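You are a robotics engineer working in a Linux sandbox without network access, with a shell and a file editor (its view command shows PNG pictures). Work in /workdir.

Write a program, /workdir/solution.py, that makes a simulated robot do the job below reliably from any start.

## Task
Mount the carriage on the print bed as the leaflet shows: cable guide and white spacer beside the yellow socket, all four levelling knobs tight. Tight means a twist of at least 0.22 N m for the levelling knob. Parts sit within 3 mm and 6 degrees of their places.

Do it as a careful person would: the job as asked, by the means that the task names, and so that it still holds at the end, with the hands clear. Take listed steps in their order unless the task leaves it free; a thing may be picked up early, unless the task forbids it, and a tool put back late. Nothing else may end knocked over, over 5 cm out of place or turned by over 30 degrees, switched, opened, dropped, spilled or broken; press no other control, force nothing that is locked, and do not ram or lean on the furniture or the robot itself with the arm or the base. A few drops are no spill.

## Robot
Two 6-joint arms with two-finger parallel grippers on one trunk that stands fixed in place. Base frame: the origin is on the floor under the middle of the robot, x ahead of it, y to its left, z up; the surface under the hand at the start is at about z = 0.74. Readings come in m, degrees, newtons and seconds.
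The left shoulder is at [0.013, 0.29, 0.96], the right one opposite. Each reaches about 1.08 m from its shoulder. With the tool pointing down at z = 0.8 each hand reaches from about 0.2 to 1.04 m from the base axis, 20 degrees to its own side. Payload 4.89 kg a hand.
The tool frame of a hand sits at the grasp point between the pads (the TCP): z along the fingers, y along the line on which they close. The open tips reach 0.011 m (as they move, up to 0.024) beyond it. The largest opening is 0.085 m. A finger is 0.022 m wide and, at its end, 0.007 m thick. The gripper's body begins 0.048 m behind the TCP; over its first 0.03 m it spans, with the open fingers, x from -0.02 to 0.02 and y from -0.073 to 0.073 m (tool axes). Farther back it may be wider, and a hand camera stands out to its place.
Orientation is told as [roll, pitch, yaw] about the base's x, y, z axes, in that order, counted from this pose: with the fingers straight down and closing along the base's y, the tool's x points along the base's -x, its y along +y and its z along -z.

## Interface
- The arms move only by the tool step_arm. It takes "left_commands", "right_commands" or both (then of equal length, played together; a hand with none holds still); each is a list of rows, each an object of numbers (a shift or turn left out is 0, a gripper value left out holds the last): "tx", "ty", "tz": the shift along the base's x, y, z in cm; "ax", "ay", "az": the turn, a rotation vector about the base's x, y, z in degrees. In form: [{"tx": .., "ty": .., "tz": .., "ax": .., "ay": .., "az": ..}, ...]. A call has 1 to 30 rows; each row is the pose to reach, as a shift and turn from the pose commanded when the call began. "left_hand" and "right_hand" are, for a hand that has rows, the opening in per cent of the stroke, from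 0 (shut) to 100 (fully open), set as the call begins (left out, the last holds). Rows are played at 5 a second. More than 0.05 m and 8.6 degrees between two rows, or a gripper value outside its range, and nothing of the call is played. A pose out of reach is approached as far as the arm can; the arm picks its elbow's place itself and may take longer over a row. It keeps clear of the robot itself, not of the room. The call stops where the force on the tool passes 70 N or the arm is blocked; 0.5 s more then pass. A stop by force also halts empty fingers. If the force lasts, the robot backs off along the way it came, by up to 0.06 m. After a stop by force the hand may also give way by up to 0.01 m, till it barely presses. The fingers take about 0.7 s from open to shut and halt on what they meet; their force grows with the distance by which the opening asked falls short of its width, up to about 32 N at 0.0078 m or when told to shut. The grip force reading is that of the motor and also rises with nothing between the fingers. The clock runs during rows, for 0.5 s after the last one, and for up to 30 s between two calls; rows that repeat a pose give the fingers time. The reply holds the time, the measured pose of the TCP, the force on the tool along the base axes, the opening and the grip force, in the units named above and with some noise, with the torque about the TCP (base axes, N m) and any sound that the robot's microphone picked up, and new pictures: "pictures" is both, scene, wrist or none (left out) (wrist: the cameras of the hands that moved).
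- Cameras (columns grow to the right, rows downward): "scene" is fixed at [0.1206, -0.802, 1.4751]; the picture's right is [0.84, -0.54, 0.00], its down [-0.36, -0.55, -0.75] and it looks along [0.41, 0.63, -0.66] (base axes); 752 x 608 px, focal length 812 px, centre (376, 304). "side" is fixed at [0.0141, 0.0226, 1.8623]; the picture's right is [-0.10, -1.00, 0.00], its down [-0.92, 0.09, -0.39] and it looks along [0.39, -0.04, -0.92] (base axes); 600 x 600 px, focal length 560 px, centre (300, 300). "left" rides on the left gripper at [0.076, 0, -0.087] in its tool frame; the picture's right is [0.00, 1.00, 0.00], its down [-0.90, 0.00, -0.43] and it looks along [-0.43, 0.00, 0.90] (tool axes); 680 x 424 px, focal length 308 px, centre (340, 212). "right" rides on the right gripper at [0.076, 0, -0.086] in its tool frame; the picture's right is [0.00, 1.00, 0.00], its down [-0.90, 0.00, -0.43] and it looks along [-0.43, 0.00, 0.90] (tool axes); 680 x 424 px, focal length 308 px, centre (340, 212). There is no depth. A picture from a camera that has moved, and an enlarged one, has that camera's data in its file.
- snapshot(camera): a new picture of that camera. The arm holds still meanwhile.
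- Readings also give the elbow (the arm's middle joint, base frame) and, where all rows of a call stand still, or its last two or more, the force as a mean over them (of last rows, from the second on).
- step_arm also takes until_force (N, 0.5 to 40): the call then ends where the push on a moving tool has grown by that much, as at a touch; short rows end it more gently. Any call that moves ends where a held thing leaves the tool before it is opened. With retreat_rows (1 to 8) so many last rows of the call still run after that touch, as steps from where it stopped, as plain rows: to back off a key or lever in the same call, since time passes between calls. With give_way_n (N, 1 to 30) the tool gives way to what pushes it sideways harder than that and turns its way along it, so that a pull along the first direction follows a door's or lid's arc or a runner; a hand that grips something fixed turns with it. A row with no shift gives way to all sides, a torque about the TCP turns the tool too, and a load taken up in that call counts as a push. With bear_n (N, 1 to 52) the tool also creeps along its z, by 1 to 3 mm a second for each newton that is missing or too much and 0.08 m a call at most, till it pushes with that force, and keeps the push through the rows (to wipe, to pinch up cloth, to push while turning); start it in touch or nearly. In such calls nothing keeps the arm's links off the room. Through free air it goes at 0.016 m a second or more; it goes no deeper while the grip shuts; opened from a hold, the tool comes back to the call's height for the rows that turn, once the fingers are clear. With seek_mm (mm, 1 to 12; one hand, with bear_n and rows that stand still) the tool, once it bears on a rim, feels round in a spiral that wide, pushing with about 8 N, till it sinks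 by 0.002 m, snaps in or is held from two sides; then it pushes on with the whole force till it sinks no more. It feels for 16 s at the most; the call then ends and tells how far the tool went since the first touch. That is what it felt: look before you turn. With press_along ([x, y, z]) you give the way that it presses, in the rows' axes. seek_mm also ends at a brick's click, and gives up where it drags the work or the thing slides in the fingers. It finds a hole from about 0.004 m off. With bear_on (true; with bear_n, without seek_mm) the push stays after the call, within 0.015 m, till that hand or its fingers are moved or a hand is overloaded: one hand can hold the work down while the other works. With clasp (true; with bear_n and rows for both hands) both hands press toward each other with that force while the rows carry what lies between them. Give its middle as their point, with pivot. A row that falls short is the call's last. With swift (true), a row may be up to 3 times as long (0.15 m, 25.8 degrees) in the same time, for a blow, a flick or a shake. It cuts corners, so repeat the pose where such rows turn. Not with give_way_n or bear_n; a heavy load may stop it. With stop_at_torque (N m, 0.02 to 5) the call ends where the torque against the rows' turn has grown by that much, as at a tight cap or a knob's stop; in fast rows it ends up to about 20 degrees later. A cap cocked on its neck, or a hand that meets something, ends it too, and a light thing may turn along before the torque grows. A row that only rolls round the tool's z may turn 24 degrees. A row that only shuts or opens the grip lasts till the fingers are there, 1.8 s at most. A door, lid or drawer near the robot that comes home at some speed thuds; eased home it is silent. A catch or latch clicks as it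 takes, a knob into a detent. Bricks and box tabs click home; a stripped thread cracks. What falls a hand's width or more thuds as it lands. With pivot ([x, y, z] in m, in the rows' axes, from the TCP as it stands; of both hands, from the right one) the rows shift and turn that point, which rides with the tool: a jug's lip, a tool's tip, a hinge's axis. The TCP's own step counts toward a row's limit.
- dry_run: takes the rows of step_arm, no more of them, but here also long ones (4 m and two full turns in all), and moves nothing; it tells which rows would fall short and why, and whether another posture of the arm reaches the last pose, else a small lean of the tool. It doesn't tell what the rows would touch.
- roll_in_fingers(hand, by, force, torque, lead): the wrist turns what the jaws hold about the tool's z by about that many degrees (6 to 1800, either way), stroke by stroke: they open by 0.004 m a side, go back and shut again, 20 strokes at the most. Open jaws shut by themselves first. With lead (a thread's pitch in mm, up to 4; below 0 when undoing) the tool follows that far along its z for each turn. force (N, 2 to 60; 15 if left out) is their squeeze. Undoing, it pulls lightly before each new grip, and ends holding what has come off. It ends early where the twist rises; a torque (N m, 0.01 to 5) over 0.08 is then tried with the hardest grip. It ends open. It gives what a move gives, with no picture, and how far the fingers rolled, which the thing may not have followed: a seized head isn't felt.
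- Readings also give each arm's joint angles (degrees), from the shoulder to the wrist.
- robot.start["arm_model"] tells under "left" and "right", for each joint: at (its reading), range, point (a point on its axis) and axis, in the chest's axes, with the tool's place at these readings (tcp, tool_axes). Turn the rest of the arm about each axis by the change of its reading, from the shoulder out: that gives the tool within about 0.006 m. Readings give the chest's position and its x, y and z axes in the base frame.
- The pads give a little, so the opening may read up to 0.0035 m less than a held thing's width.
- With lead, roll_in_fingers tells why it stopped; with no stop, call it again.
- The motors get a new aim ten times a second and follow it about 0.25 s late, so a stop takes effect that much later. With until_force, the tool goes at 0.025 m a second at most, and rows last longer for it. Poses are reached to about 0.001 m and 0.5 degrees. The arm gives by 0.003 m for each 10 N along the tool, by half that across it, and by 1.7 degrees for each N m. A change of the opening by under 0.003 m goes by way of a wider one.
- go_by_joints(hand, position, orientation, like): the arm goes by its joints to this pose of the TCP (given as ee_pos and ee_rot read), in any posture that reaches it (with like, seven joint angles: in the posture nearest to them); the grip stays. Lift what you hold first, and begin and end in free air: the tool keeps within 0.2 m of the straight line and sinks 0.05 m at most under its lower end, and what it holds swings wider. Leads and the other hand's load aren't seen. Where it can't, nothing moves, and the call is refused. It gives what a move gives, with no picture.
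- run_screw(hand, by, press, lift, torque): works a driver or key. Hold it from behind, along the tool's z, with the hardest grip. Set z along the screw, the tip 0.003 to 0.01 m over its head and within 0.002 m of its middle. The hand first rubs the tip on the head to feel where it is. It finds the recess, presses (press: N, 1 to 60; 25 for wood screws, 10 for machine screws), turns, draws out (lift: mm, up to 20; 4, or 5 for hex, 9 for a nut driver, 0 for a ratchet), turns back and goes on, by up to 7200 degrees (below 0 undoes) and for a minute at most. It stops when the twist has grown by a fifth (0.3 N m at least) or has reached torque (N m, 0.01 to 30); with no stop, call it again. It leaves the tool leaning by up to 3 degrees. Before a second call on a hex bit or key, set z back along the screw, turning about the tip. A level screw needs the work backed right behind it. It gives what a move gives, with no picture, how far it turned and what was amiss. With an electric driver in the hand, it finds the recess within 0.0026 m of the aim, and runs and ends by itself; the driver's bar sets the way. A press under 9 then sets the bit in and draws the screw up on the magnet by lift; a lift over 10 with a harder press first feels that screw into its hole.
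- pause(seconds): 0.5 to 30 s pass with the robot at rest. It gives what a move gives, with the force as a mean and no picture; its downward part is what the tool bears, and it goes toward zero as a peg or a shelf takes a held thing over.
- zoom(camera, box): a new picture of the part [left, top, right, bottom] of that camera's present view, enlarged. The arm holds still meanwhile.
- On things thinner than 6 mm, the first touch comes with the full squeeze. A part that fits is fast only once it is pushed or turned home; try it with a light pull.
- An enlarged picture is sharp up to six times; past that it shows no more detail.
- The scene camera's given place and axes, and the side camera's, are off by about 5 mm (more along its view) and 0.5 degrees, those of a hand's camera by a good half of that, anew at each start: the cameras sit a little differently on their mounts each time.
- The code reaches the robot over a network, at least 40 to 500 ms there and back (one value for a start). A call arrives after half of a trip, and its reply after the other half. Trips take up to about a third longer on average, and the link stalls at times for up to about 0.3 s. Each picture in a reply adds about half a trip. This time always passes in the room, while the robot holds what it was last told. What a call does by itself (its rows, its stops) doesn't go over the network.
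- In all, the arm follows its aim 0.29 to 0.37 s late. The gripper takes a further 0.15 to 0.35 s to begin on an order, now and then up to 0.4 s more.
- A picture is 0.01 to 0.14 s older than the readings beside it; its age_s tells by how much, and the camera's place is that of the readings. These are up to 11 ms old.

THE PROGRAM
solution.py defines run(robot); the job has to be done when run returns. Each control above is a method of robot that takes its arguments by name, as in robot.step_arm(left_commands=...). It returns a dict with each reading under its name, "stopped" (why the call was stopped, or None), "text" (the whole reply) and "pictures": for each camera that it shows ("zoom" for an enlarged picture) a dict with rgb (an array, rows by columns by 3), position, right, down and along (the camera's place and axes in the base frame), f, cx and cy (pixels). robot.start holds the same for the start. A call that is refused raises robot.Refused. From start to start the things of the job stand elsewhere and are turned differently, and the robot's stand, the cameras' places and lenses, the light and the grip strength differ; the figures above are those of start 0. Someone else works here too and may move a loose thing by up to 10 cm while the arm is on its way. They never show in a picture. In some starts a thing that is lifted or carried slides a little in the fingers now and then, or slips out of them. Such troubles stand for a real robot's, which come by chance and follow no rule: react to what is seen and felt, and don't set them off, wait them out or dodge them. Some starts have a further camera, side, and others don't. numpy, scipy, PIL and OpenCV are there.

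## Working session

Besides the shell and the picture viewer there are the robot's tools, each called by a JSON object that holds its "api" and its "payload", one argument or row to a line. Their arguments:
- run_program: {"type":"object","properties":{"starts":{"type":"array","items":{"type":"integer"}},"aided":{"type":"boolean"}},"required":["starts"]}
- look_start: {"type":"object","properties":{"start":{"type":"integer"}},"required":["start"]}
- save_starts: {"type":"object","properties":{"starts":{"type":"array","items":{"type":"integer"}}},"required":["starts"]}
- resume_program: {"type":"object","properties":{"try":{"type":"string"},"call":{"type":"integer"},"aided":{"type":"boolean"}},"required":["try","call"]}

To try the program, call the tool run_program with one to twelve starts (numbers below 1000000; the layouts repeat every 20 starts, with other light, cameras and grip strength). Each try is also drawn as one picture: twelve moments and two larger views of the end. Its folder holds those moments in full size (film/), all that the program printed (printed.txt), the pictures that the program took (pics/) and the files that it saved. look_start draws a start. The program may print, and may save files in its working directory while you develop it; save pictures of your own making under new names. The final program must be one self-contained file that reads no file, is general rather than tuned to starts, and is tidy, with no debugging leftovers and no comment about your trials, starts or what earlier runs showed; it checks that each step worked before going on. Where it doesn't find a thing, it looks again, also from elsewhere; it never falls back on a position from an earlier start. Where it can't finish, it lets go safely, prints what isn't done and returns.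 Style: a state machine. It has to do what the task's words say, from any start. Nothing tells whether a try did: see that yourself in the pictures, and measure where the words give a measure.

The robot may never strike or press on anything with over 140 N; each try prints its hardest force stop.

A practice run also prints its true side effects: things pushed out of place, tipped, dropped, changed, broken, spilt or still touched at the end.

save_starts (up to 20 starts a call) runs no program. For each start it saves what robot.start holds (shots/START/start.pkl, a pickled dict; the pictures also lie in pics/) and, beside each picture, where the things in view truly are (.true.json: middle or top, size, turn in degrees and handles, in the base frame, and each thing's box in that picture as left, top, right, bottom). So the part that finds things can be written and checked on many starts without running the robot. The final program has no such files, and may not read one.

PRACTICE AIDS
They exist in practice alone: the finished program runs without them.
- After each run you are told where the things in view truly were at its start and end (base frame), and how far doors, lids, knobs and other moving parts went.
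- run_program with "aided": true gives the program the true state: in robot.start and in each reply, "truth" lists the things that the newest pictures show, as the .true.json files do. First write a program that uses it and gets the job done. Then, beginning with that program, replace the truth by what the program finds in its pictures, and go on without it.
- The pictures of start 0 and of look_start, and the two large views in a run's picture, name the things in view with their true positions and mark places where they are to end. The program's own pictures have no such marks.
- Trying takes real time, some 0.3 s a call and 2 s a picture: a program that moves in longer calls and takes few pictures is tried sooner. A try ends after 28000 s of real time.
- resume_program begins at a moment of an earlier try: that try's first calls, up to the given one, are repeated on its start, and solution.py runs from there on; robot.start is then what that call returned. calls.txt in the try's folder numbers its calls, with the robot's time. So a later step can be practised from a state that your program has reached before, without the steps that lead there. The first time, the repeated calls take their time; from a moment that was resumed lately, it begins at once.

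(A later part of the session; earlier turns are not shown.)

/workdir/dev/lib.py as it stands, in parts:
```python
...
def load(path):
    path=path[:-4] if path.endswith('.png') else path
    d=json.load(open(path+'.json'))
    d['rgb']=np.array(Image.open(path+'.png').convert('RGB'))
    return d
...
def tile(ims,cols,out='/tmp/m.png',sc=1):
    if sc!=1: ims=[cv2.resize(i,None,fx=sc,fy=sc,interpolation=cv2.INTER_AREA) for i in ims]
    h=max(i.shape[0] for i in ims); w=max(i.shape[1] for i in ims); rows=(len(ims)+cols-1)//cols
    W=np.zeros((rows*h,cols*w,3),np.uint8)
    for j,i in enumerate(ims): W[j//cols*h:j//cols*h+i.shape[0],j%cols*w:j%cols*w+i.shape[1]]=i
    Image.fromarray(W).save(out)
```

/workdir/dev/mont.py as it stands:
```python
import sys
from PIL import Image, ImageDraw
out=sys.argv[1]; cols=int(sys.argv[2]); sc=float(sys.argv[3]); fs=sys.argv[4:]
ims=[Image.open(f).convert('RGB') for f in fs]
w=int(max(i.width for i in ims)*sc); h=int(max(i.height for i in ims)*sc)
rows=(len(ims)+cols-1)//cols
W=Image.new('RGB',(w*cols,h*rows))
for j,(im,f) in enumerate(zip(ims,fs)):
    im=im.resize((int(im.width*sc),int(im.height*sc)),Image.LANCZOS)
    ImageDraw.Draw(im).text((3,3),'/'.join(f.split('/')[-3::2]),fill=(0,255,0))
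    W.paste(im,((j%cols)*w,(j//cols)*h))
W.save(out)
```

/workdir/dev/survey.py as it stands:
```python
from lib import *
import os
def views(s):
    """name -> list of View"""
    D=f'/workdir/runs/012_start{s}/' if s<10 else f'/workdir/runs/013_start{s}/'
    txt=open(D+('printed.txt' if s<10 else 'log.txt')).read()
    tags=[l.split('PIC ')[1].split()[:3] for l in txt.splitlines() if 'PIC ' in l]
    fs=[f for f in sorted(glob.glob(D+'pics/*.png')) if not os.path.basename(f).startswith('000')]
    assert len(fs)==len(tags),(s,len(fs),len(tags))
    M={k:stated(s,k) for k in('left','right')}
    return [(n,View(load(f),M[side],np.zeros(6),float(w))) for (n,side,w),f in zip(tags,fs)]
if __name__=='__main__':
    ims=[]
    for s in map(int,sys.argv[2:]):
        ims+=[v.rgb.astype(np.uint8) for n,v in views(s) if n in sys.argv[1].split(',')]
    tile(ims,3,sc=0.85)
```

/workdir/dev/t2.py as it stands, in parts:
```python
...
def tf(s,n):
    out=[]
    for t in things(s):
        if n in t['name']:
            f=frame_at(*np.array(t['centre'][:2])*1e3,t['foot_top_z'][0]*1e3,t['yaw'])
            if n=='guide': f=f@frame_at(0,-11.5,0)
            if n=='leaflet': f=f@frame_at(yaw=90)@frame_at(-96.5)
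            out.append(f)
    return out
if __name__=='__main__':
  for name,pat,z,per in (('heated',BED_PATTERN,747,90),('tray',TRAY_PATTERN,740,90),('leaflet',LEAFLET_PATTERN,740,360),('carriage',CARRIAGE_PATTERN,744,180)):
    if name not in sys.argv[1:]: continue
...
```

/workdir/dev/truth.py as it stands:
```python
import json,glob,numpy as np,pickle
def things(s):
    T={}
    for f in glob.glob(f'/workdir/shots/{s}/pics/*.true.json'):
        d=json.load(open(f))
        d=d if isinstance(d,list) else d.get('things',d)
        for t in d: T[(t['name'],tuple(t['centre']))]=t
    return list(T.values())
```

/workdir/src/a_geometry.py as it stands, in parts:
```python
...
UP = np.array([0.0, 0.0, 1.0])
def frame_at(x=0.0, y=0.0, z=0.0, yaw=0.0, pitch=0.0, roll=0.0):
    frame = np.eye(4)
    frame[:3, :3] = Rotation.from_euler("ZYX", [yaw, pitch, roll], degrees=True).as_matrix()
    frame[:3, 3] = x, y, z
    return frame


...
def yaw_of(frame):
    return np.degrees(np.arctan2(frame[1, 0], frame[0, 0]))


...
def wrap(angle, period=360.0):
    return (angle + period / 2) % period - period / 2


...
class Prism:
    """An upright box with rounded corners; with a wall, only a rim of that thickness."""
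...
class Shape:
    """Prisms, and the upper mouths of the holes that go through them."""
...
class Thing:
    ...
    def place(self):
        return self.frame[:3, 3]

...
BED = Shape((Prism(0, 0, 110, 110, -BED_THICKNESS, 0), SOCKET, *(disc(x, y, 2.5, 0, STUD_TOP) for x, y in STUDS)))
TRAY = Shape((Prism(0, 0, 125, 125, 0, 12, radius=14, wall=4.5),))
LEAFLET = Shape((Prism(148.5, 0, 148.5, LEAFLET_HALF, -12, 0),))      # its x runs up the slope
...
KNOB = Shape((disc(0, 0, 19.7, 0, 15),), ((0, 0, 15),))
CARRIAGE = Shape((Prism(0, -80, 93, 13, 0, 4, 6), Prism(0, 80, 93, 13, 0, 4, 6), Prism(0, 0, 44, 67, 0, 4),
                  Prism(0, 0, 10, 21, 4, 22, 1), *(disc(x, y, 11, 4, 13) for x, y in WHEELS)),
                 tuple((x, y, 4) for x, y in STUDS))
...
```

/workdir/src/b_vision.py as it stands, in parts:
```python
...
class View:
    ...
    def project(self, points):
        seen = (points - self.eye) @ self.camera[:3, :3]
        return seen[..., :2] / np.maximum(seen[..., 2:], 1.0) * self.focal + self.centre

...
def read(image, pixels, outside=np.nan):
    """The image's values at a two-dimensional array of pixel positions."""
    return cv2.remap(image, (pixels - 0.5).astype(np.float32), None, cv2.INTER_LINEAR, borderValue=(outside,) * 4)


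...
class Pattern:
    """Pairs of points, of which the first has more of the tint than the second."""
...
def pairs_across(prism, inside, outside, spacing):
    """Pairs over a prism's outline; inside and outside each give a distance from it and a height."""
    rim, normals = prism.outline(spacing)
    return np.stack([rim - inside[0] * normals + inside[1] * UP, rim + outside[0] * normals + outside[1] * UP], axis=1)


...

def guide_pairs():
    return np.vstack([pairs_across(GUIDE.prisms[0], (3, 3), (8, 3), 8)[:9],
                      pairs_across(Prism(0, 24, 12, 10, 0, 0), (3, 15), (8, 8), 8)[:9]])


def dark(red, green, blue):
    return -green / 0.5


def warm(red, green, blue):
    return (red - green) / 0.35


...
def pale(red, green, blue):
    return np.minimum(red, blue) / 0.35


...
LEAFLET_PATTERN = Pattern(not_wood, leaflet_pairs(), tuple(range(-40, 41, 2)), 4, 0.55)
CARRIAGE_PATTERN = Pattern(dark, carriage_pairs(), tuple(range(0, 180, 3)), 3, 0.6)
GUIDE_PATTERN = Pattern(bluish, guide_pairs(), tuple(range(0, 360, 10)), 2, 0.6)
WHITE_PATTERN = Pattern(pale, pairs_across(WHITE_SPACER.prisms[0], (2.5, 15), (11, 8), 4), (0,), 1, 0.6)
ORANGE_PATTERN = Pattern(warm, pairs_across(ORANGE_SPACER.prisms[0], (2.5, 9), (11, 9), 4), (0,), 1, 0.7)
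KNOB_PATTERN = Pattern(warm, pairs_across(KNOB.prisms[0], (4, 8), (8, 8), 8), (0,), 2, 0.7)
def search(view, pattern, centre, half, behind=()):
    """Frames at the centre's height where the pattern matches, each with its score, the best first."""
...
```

View /tmp/m.png

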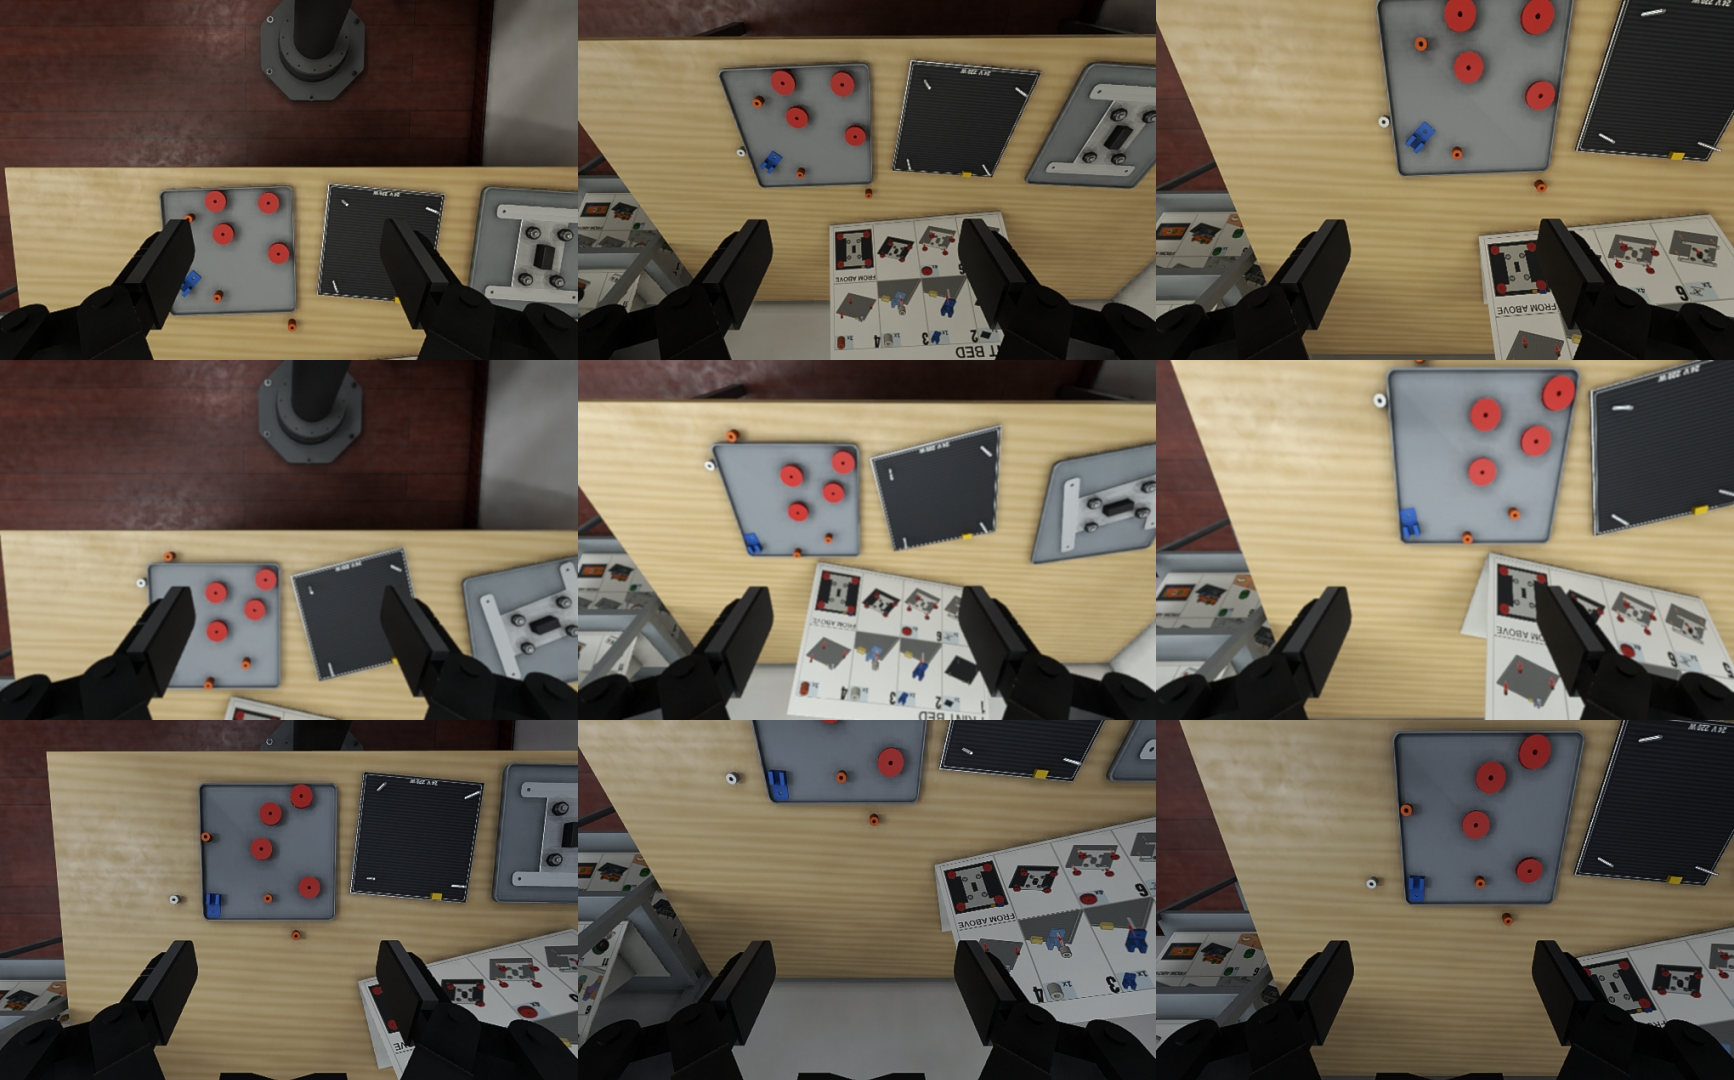

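```bash
cd /workdir/dev; cat > t3.py <<'E'
from t2 import *
from dataclasses import replace
def leaf(s,V):
    bed=Thing(BED,tf(s,'heated')[0]@frame_at(z=7)); trays=[Thing(TRAY,f) for f in tf(s,'tray')]
    F=[x for n,v in V if n in 'BD' for x in search(v,replace(LEAFLET_PATTERN,enough=.3),np.r_[bed.place[:2]+[200,0],740],220,[bed,*trays])[:2]]
    F.sort(key=lambda x:-x[1])
    return bed,Thing(LEAFLET,F[0][0]@frame_at(pitch=-63)),[round(x[1],2) for x in F]
if __name__=='__main__':
  for s in range(int(sys.argv[1]),20,2):
    V=views(s); bed,lf,sc=leaf(s,V); out=f'{s} leaf {sc}'
    mask=[lf,Thing(Shape(BED.prisms[1:]),bed.frame),Thing(CARRIAGE,tf(s,'carriage')[0])]
    for name,pat,per in (('knob',KNOB_PATTERN,0),('guide',GUIDE_PATTERN,360),('short',WHITE_PATTERN,0),('tall',ORANGE_PATTERN,0)):
        pat=replace(pat,enough=0.4); T=tf(s,name); out+='\n   '+name
        for grp in (('C','D','E'),('hover',)):
            tr=[];fa=[0];er=[0];ey=[0]; best=np.zeros(len(T))
            for n,v in V:
                if n in ('A','B','LA','carriage') or (n in 'CDE')!=(grp[0]=='C'): continue
                c=np.r_[bed.place[:2]+[30,-330],742] if grp[0]=='C' else np.r_[v.hand[:2,3],742]
                for f,sc in search(v,pat,c,330 if grp[0]=='C' else 130,mask+([Thing(KNOB,k) for k in tf(s,'knob')] if name=='tall' else [])):
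                    d=[norm((f-g)[:2,3]) for g in T]; i=np.argmin(d)
                    if d[i]<16:
                        best[i]=max(best[i],sc)
                        if sc>0.7: er.append(d[i]); ey.append(abs(wrap(yaw_of(f)-yaw_of(T[i]))))
                    else: fa.append(sc)
            out+=' | %s F%.2f e%.0f'%(best,max(fa),max(er))+(' y%.0f'%max(ey) if per else '')
    print(out)
E
(python t3.py 0 > /tmp/o1 &  python t3.py 1 > /tmp/o2; wait); cat /tmp/o1 /tmp/o2
```

```text
0 leaf [1.0, 1.0, 0.42, 0.42]
   knob | [1. 1. 1. 1.] F0.60 e6 | [1.   1.   0.75 1.  ] F0.00 e6
   guide | [0.] F0.83 e0 y0 | [0.42] F0.83 e0 y0
   short | [1.] F0.74 e6 | [1.] F0.67 e5
   tall | [1. 1. 1.] F0.71 e5 | [0. 1. 1.] F0.44 e5
2 leaf [0.93, 0.86, 0.41, 0.34]
   knob | [1. 1. 1. 1.] F0.56 e8 | [1. 1. 1. 1.] F0.45 e5
   guide | [0.] F0.83 e0 y0 | [0.] F0.84 e0 y0
   short | [1.] F0.85 e5 | [1.] F0.77 e4
   tall | [1. 1. 1.] F0.81 e6 | [0.  1.  0.5] F0.50 e5
4 leaf [1.0, 0.56, 0.51, 0.39]
   knob | [1. 1. 1. 1.] F0.45 e3 | [1. 1. 1. 0.] F0.41 e3
   guide | [0.] F0.78 e0 y0 | [0.44] F0.79 e0 y0
   short | [1.] F0.72 e3 | [1.] F0.79 e2
   tall | [1. 1. 1.] F0.81 e2 | [1. 1. 1.] F0.69 e5
6 leaf [0.97, 0.75, 0.41, 0.34]
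   knob | [1. 1. 1. 1.] F0.58 e3 | [1.   1.   0.75 1.  ] F0.40 e7
   guide | [0.41] F0.82 e0 y0 | [0.] F0.83 e0 y0
   short | [1.] F0.81 e3 | [1.] F0.80 e1
   tall | [1. 1. 1.] F0.76 e5 | [1. 1. 1.] F0.48 e6
8 leaf [0.87, 0.57, 0.44, 0.34]
   knob | [1. 1. 1. 1.] F0.54 e3 | [1.   1.   0.62 0.88] F0.00 e7
   guide | [0.83] F0.00 e3 y3 | [0.83] F0.86 e2 y3
   short | [1.] F0.84 e7 | [1.] F0.77 e5
   tall | [1. 1. 1.] F0.67 e11 | [0.93 0.   0.  ] F0.50 e9
10 leaf [1.0, 0.69, 0.47, 0.43]
   knob | [1. 1. 1. 1.] F0.47 e6 | [1.   0.69 1.   1.  ] F0.46 e6
   guide | [0.83] F0.45 e7 y4 | [0.83] F0.40 e3 y4
   short | [1.] F0.67 e2 | [1.] F0.73 e2
   tall | [1. 1. 1.] F0.77 e6 | [1. 0. 0.] F0.82 e4
12 leaf [1.0, 0.83, 0.44, 0.35]
   knob | [1. 1. 1. 1.] F0.52 e3 | [1. 1. 1. 1.] F0.48 e5
   guide | [0.83] F0.00 e2 y2 | [0.84] F0.83 e4 y2
   short | [1.] F0.86 e2 | [1.] F0.89 e2
   tall | [1. 1. 1.] F0.73 e3 | [1.   1.   0.95] F0.47 e3
14 leaf [1.0, 0.83, 0.43, 0.43]
   knob | [1. 1. 1. 1.] F0.63 e10 | [1. 1. 1. 1.] F0.00 e9
   guide | [0.] F0.83 e0 y0 | [0.] F0.83 e0 y0
   short | [1.] F0.81 e4 | [1.] F0.74 e4
   tall | [1. 1. 1.] F0.79 e7 | [0. 1. 1.] F0.58 e8
16 leaf [1.0, 0.74, 0.41, 0.4]
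   knob | [1. 1. 1. 1.] F0.51 e4 | [1. 1. 1. 1.] F0.00 e2
   guide | [0.75] F0.42 e3 y7 | [0.67] F0.75 e0 y0
   short | [1.] F0.84 e2 | [1.] F0.83 e8
   tall | [1. 1. 1.] F0.57 e5 | [1. 1. 1.] F0.46 e5
18 leaf [1.0, 0.96, 0.51, 0.39]
   knob | [1. 1. 1. 1.] F0.41 e3 | [1.   0.75 0.69 1.  ] F0.00 e6
   guide | [0.42] F0.83 e0 y0 | [0.] F0.83 e0 y0
   short | [1.] F0.74 e2 | [1.] F0.76 e2
   tall | [1. 1. 1.] F0.73 e3 | [1. 1. 1.] F0.76 e5
1 leaf [1.0, 0.79, 0.42, 0.34]
   knob | [1. 1. 1. 1.] F0.63 e4 | [1. 1. 1. 1.] F0.40 e5
   guide | [0.74] F0.42 e2 y7 | [0.] F0.83 e0 y0
   short | [1.] F0.78 e2 | [1.] F0.71 e2
   tall | [1. 1. 1.] F0.72 e4 | [0. 1. 1.] F0.46 e2
3 leaf [1.0, 1.0, 0.4, 0.4]
   knob | [1. 1. 1. 1.] F0.54 e3 | [1.   1.   1.   0.75] F0.49 e4
   guide | [0.41] F0.83 e0 y0 | [0.] F0.83 e0 y0
   short | [1.] F0.86 e1 | [1.] F0.96 e2
   tall | [1. 1. 1.] F0.59 e4 | [1.   0.86 0.42] F0.68 e3
5 leaf [1.0, 0.82, 0.49, 0.33]
   knob | [1. 1. 1. 1.] F0.54 e3 | [1. 1. 1. 1.] F0.42 e5
   guide | [0.] F0.80 e0 y0 | [0.49] F0.83 e0 y0
   short | [1.] F0.89 e4 | [1.] F0.78 e3
   tall | [1. 1. 1.] F0.64 e4 | [1. 1. 1.] F0.47 e4
7 leaf [1.0, 0.68, 0.53, 0.43]
   knob | [1. 1. 1. 1.] F0.63 e5 | [1. 1. 1. 1.] F0.46 e4
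   guide | [0.83] F0.41 e4 y8 | [0.83] F0.42 e2 y3
   short | [1.] F0.99 e1 | [1.] F1.00 e0
   tall | [1. 1. 1.] F0.69 e3 | [1.   0.   0.89] F0.46 e5
9 leaf [0.82, 0.5, 0.41, 0.39]
   knob | [1. 1. 1. 1.] F0.50 e3 | [1.  0.  0.  0.5] F0.58 e1
   guide | [0.83] F0.42 e1 y3 | [0.83] F0.44 e1 y5
   short | [1.] F0.84 e2 | [1.] F0.97 e1
   tall | [1. 1. 1.] F0.59 e3 | [0. 1. 0.] F0.55 e2
11 leaf [0.99, 0.77, 0.39, 0.37]
   knob | [1. 1. 1. 1.] F0.57 e6 | [1. 1. 1. 1.] F0.47 e5
   guide | [0.] F0.81 e0 y0 | [0.] F0.83 e0 y0
   short | [1.] F0.88 e2 | [1.] F0.78 e2
   tall | [1. 1. 1.] F0.76 e6 | [1.   0.   0.67] F0.49 e3
13 leaf [1.0, 0.77, 0.57, 0.43]
   knob | [1. 1. 1. 1.] F0.48 e3 | [1.   1.   0.94 1.  ] F0.46 e3
   guide | [0.61] F0.79 e0 y0 | [0.] F0.83 e0 y0
   short | [1.] F0.86 e3 | [1.] F0.76 e1
   tall | [1. 1. 1.] F0.75 e8 | [0.   0.   0.63] F0.77 e0
15 leaf [1.0, 0.99, 0.45, 0.41]
   knob | [1. 1. 1. 1.] F0.00 e5 | [1.   0.44 1.   1.  ] F0.45 e5
   guide | [0.83] F0.41 e3 y4 | [0.83] F0.43 e3 y3
   short | [1.] F0.68 e5 | [1.] F0.79 e4
   tall | [1. 1. 1.] F0.69 e7 | [1. 1. 1.] F0.76 e5
17 leaf [1.0, 0.66, 0.46, 0.42]
   knob | [1. 1. 1. 1.] F0.54 e9 | [1.   1.   0.75 1.  ] F0.59 e5
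   guide | [0.] F0.83 e0 y0 | [0.] F0.83 e0 y0
   short | [1.] F0.75 e6 | [1.] F0.98 e3
   tall | [1. 1. 1.] F0.86 e7 | [1. 1. 0.] F0.63 e5
19 leaf [1.0, 0.64, 0.45, 0.43]
   knob | [1. 1. 1. 1.] F0.48 e5 | [1.   0.75 1.   1.  ] F0.48 e7
   guide | [0.79] F0.54 e4 y1 | [0.8] F0.43 e2 y0
   short | [1.] F0.80 e2 | [1.] F0.82 e3
   tall | [1. 1. 1.] F0.76 e5 | [1. 1. 1.] F0.81 e4
```

```bash
cd /workdir; python - <<'E'
s=open('src/b_vision.py').read()
a=s.index('def guide_pairs'); b=s.index('def dark(')
s=s[:a]+s[b:]
s=s.replace("Pattern(bluish, guide_pairs(), tuple(range(0, 360, 10)), 2, 0.6)","Pattern(bluish, pairs_across(Prism(0, 0, 12, 22.5, 0, 0, 5), (4, 3), (7, 6), 7), tuple(range(0, 180, 10)), 2, 0.6)")
open('src/b_vision.py','w').write(s)
E
cd dev; cat > t4.py <<'E'
from t3 import *
ims=[]
name,pat,thr={'short':('short',WHITE_PATTERN,.8),'tall':('tall',ORANGE_PATTERN,.72)}[sys.argv[1]]
for s in range(20):
    V=views(s); bed,lf,sc=leaf(s,V)
    mask=[lf,Thing(Shape(BED.prisms[1:]),bed.frame),Thing(CARRIAGE,tf(s,'carriage')[0])]; T=tf(s,name)
    for n,v in V:
        if n in ('A','B','LA','carriage'): continue
        c=np.r_[bed.place[:2]+[30,-330],742] if n in 'CDE' else np.r_[v.hand[:2,3],742]
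        for f,sc in search(v,replace(pat,enough=thr),c,330 if n in 'CDE' else 130,mask+([Thing(KNOB,k) for k in tf(s,'knob')] if name=='tall' else [])):
            if min(norm((f-g)[:2,3]) for g in T)>16:
                u=v.project(f[:3,3]+UP*10); im=cv2.resize(cv2.getRectSubPix(v.rgb,(70,70),tuple(map(float,u))).astype(np.uint8),(140,140))
                cv2.putText(im,'%d %s %.2f'%(s,n[:2],sc),(2,12),0,.45,(0,255,0)); ims.append(im)
tile(ims[:36],12,f'/tmp/{name}.png'); print(len(ims))
E
(python t4.py short & python t4.py tall; wait); python mont.py /tmp/m.png 1 1 /tmp/short.png /tmp/tall.png
```

```text
24
47
```

View /tmp/m.png

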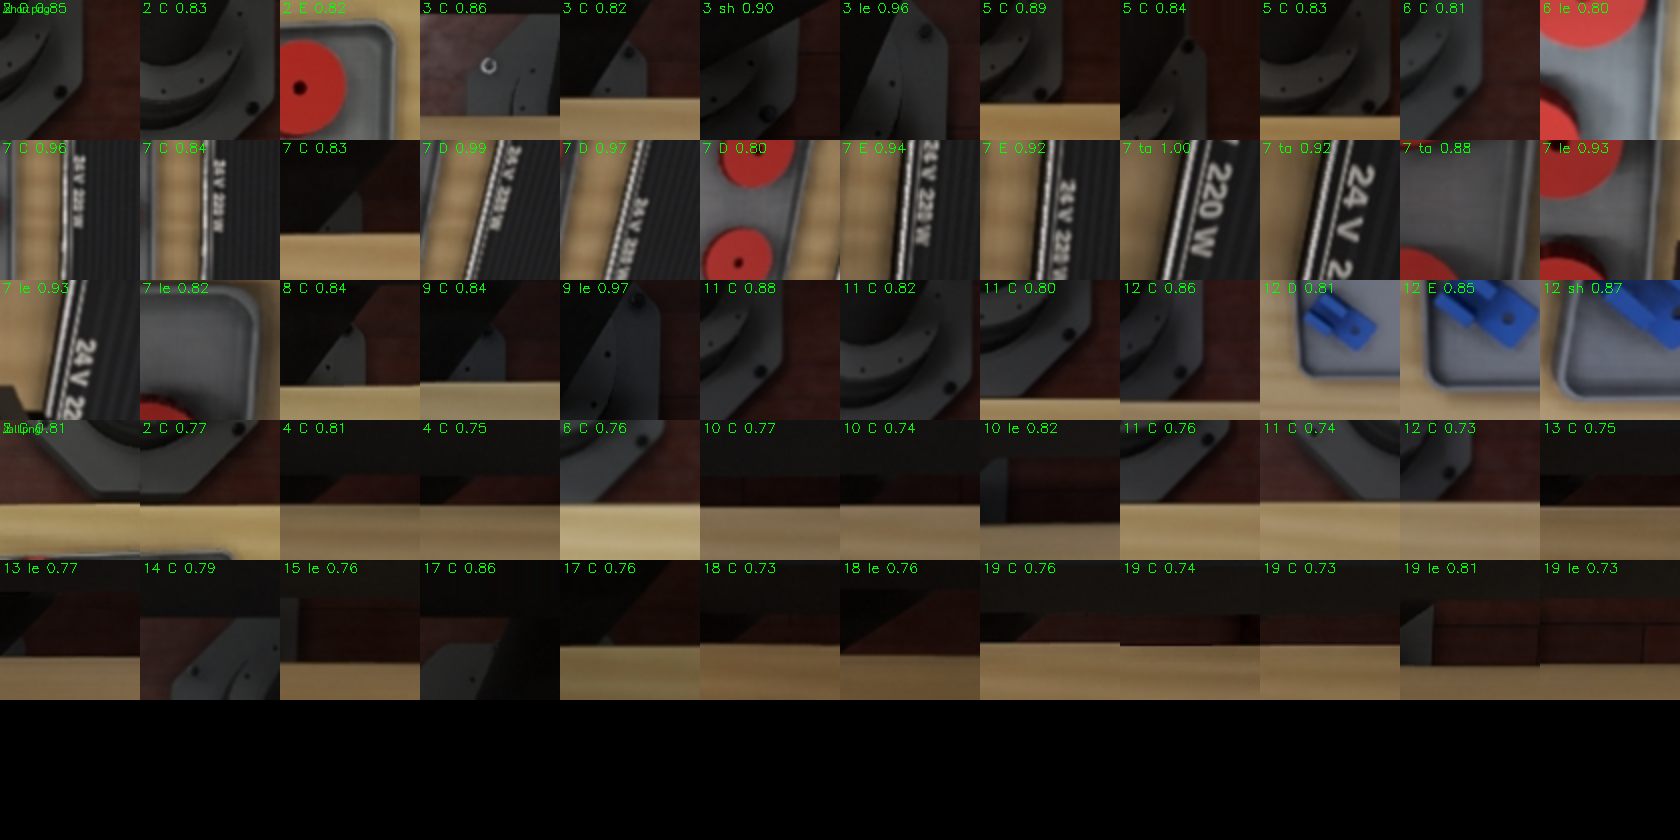

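```bash
cd /workdir; python - <<'E'
s=open('src/b_vision.py').read()
s=s.replace('''    return (red - green) / 0.35
''','''    return np.maximum(red - np.maximum(green, np.percentile(green, 75) - 0.8), 0.2) / 0.35
''')
s=s.replace('''    return np.minimum(red, blue) / 0.35
''','''    white = np.minimum(red, blue)
    return np.maximum(white, np.percentile(white, 75)) / 0.35
''')
open('src/b_vision.py','w').write(s)
s=open('dev/t2.py').read().replace("            if n=='guide': f=f@frame_at(0,-11.5,0)\n","")
open('dev/t2.py','w').write(s)
s=open('dev/t3.py').read().replace("yaw_of(T[i]))))","yaw_of(T[i]),180)))").replace("out+='\\n   '+name","out+='  #'+name[0]").replace("' | %s F%.2f e%.0f'%(best,max(fa),max(er))","' %.2f F%.2f e%.0f'%(best.min() if grp[0]=='C' else best.max(),max(fa),max(er))").replace("f'{s} leaf {sc}'","f'{s:2d}'")
open('dev/t3.py','w').write(s)
E
cd dev; (python t3.py 0 > /tmp/o1 &  python t3.py 1 > /tmp/o2; wait); cat /tmp/o1 /tmp/o2
```

```text
 0  #k 1.00 F0.00 e6 1.00 F0.00 e7  #g 1.00 F0.00 e8 y3 1.00 F0.00 e5 y2  #s 1.00 F0.00 e6 0.92 F0.00 e5  #t 0.97 F0.00 e6 1.00 F0.00 e7
 2  #k 1.00 F0.00 e10 1.00 F0.00 e7  #g 1.00 F0.00 e3 y2 1.00 F0.00 e3 y3  #s 1.00 F0.00 e5 1.00 F0.47 e4  #t 1.00 F0.42 e6 1.00 F0.00 e9
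 4  #k 1.00 F0.00 e3 1.00 F0.00 e4  #g 1.00 F0.00 e2 y9 1.00 F0.00 e2 y3  #s 1.00 F0.49 e3 1.00 F0.00 e2  #t 1.00 F0.00 e5 1.00 F0.00 e5
 6  #k 1.00 F0.00 e5 1.00 F0.00 e10  #g 1.00 F0.00 e6 y3 1.00 F0.00 e4 y1  #s 1.00 F0.46 e3 1.00 F0.40 e1  #t 0.99 F0.00 e8 1.00 F0.00 e11
 8  #k 1.00 F0.00 e4 1.00 F0.00 e5  #g 1.00 F0.00 e2 y5 1.00 F0.00 e2 y5  #s 1.00 F0.53 e7 1.00 F0.00 e5  #t 1.00 F0.00 e5 0.00 F0.00 e0
10  #k 1.00 F0.00 e8 1.00 F0.00 e8  #g 1.00 F0.00 e4 y3 1.00 F0.00 e2 y3  #s 1.00 F0.65 e2 1.00 F0.53 e2  #t 1.00 F0.00 e6 1.00 F0.00 e6
12  #k 1.00 F0.00 e4 1.00 F0.00 e8  #g 1.00 F0.00 e3 y3 1.00 F0.00 e4 y5  #s 1.00 F0.54 e2 1.00 F0.46 e2  #t 1.00 F0.00 e3 1.00 F0.00 e5
14  #k 1.00 F0.00 e12 1.00 F0.00 e10  #g 1.00 F0.00 e5 y1 1.00 F0.00 e4 y0  #s 1.00 F0.53 e4 1.00 F0.53 e4  #t 1.00 F0.48 e10 1.00 F0.58 e13
16  #k 1.00 F0.00 e3 1.00 F0.00 e3  #g 0.99 F0.00 e3 y6 1.00 F0.00 e3 y8  #s 1.00 F0.64 e2 1.00 F0.55 e8  #t 1.00 F0.00 e3 1.00 F0.00 e4
18  #k 1.00 F0.00 e4 1.00 F0.00 e8  #g 1.00 F0.00 e3 y5 1.00 F0.00 e2 y4  #s 1.00 F0.00 e2 1.00 F0.00 e2  #t 1.00 F0.00 e6 1.00 F0.48 e7
 1  #k 1.00 F0.00 e5 1.00 F0.00 e7  #g 0.99 F0.00 e2 y9 1.00 F0.00 e3 y2  #s 1.00 F0.43 e2 1.00 F0.41 e2  #t 1.00 F0.00 e4 1.00 F0.00 e7
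 3  #k 1.00 F0.00 e4 1.00 F0.00 e6  #g 1.00 F0.00 e2 y1 1.00 F0.00 e1 y1  #s 1.00 F0.00 e1 1.00 F0.44 e2  #t 1.00 F0.00 e6 1.00 F0.00 e6
 5  #k 1.00 F0.00 e3 1.00 F0.00 e8  #g 1.00 F0.00 e3 y3 1.00 F0.00 e2 y0  #s 1.00 F0.52 e4 1.00 F0.00 e3  #t 1.00 F0.00 e6 1.00 F0.00 e7
 7  #k 1.00 F0.00 e7 1.00 F0.00 e7  #g 0.98 F0.00 e1 y7 1.00 F0.00 e1 y5  #s 1.00 F0.56 e1 1.00 F0.55 e0  #t 1.00 F0.00 e4 1.00 F0.00 e11
 9  #k 1.00 F0.00 e5 1.00 F0.00 e1  #g 1.00 F0.00 e2 y3 1.00 F0.00 e2 y3  #s 1.00 F0.59 e2 1.00 F0.42 e1  #t 1.00 F0.00 e5 1.00 F0.00 e6
11  #k 1.00 F0.00 e6 1.00 F0.00 e5  #g 1.00 F0.00 e4 y2 1.00 F0.00 e3 y7  #s 1.00 F0.00 e2 1.00 F0.00 e2  #t 1.00 F0.00 e6 1.00 F0.00 e4
13  #k 1.00 F0.00 e5 1.00 F0.00 e5  #g 1.00 F0.00 e4 y2 1.00 F0.00 e3 y2  #s 1.00 F0.52 e3 1.00 F0.40 e1  #t 1.00 F0.43 e4 0.00 F0.00 e0
15  #k 1.00 F0.00 e5 1.00 F0.00 e5  #g 1.00 F0.00 e5 y3 1.00 F0.00 e3 y4  #s 1.00 F0.49 e5 1.00 F0.51 e4  #t 1.00 F0.00 e8 1.00 F0.00 e9
17  #k 1.00 F0.00 e10 1.00 F0.00 e7  #g 1.00 F0.00 e7 y2 1.00 F0.00 e4 y3  #s 1.00 F0.41 e6 1.00 F0.49 e3  #t 1.00 F0.00 e9 1.00 F0.00 e8
19  #k 1.00 F0.00 e6 1.00 F0.00 e8  #g 1.00 F0.00 e3 y3 1.00 F0.00 e2 y0  #s 1.00 F0.40 e2 1.00 F0.00 e3  #t 1.00 F0.00 e7 1.00 F0.00 e7
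```

```bash
cd /workdir/dev; cat > t5.py <<'E'
from lib import *
ims=[]
for s,n in ((0,'209'),(5,'209'),(0,'123'),(5,'083'),(5,'184'),(0,'183')):
    f=glob.glob(f'/workdir/runs/007_start{s}/pics/{n}*png')[0]; im=load(f)['rgb']
    ims.append(np.clip(255*(im/255)**0.6,0,255).astype(np.uint8))
tile(ims,2,sc=1.1)
E
python t5.py
```

```text
Traceback (most recent call last):
  File "/workdir/dev/t5.py", line 4, in <module>
    f=glob.glob(f'/workdir/runs/007_start{s}/pics/{n}*png')[0]; im=load(f)['rgb']
      ~~~~~~~~~~~~~~~~~~~~~~~~~~~~~~~~~~~~~~~~~~~~~~~~~~~~~^^^
IndexError: list index out of range
```

View /tmp/m.png

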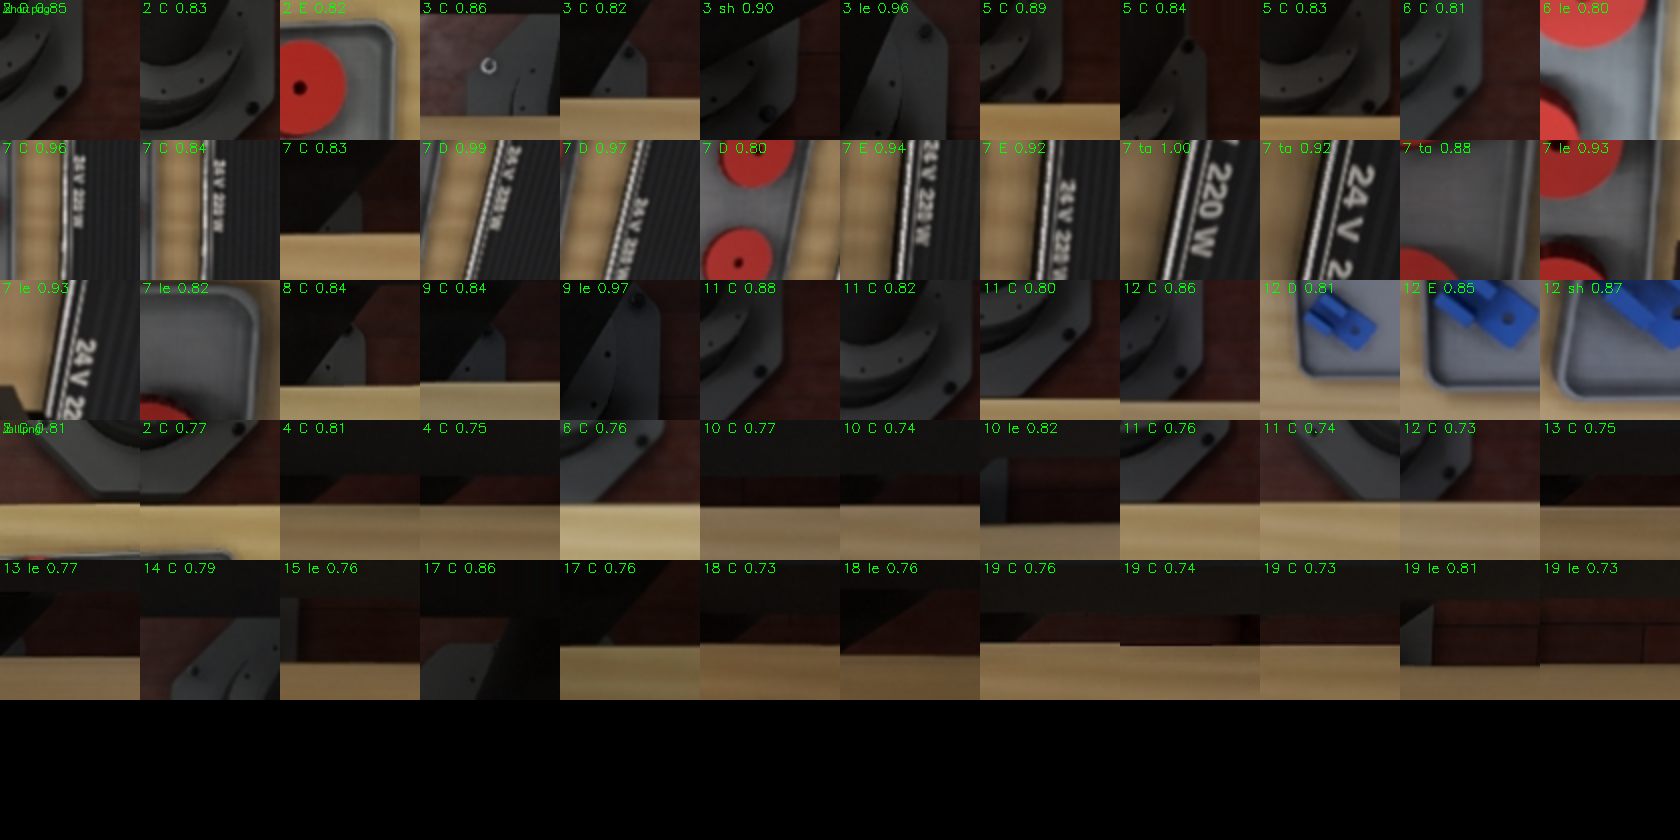

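```bash
cd /workdir/dev; ls ../runs/007_start0/pics/*.png | tail -22 | xargs -n1 basename | tr '\n' ' '; sed -i "s/(0,'183')/(0,'062')/" t5.py; python t5.py
```

```text
152_right.png 156_zoom.png 159_zoom.png 161_zoom.png 163_zoom.png 165_zoom.png 168_zoom.png 170_zoom.png 172_zoom.png 174_zoom.png 179_left.png 181_left.png 184_left.png 185_zoom.png 190_left.png 193_left.png 197_right.png 199_zoom.png 201_zoom.png 208_right.png 209_zoom.png 213_zoom.png 
```

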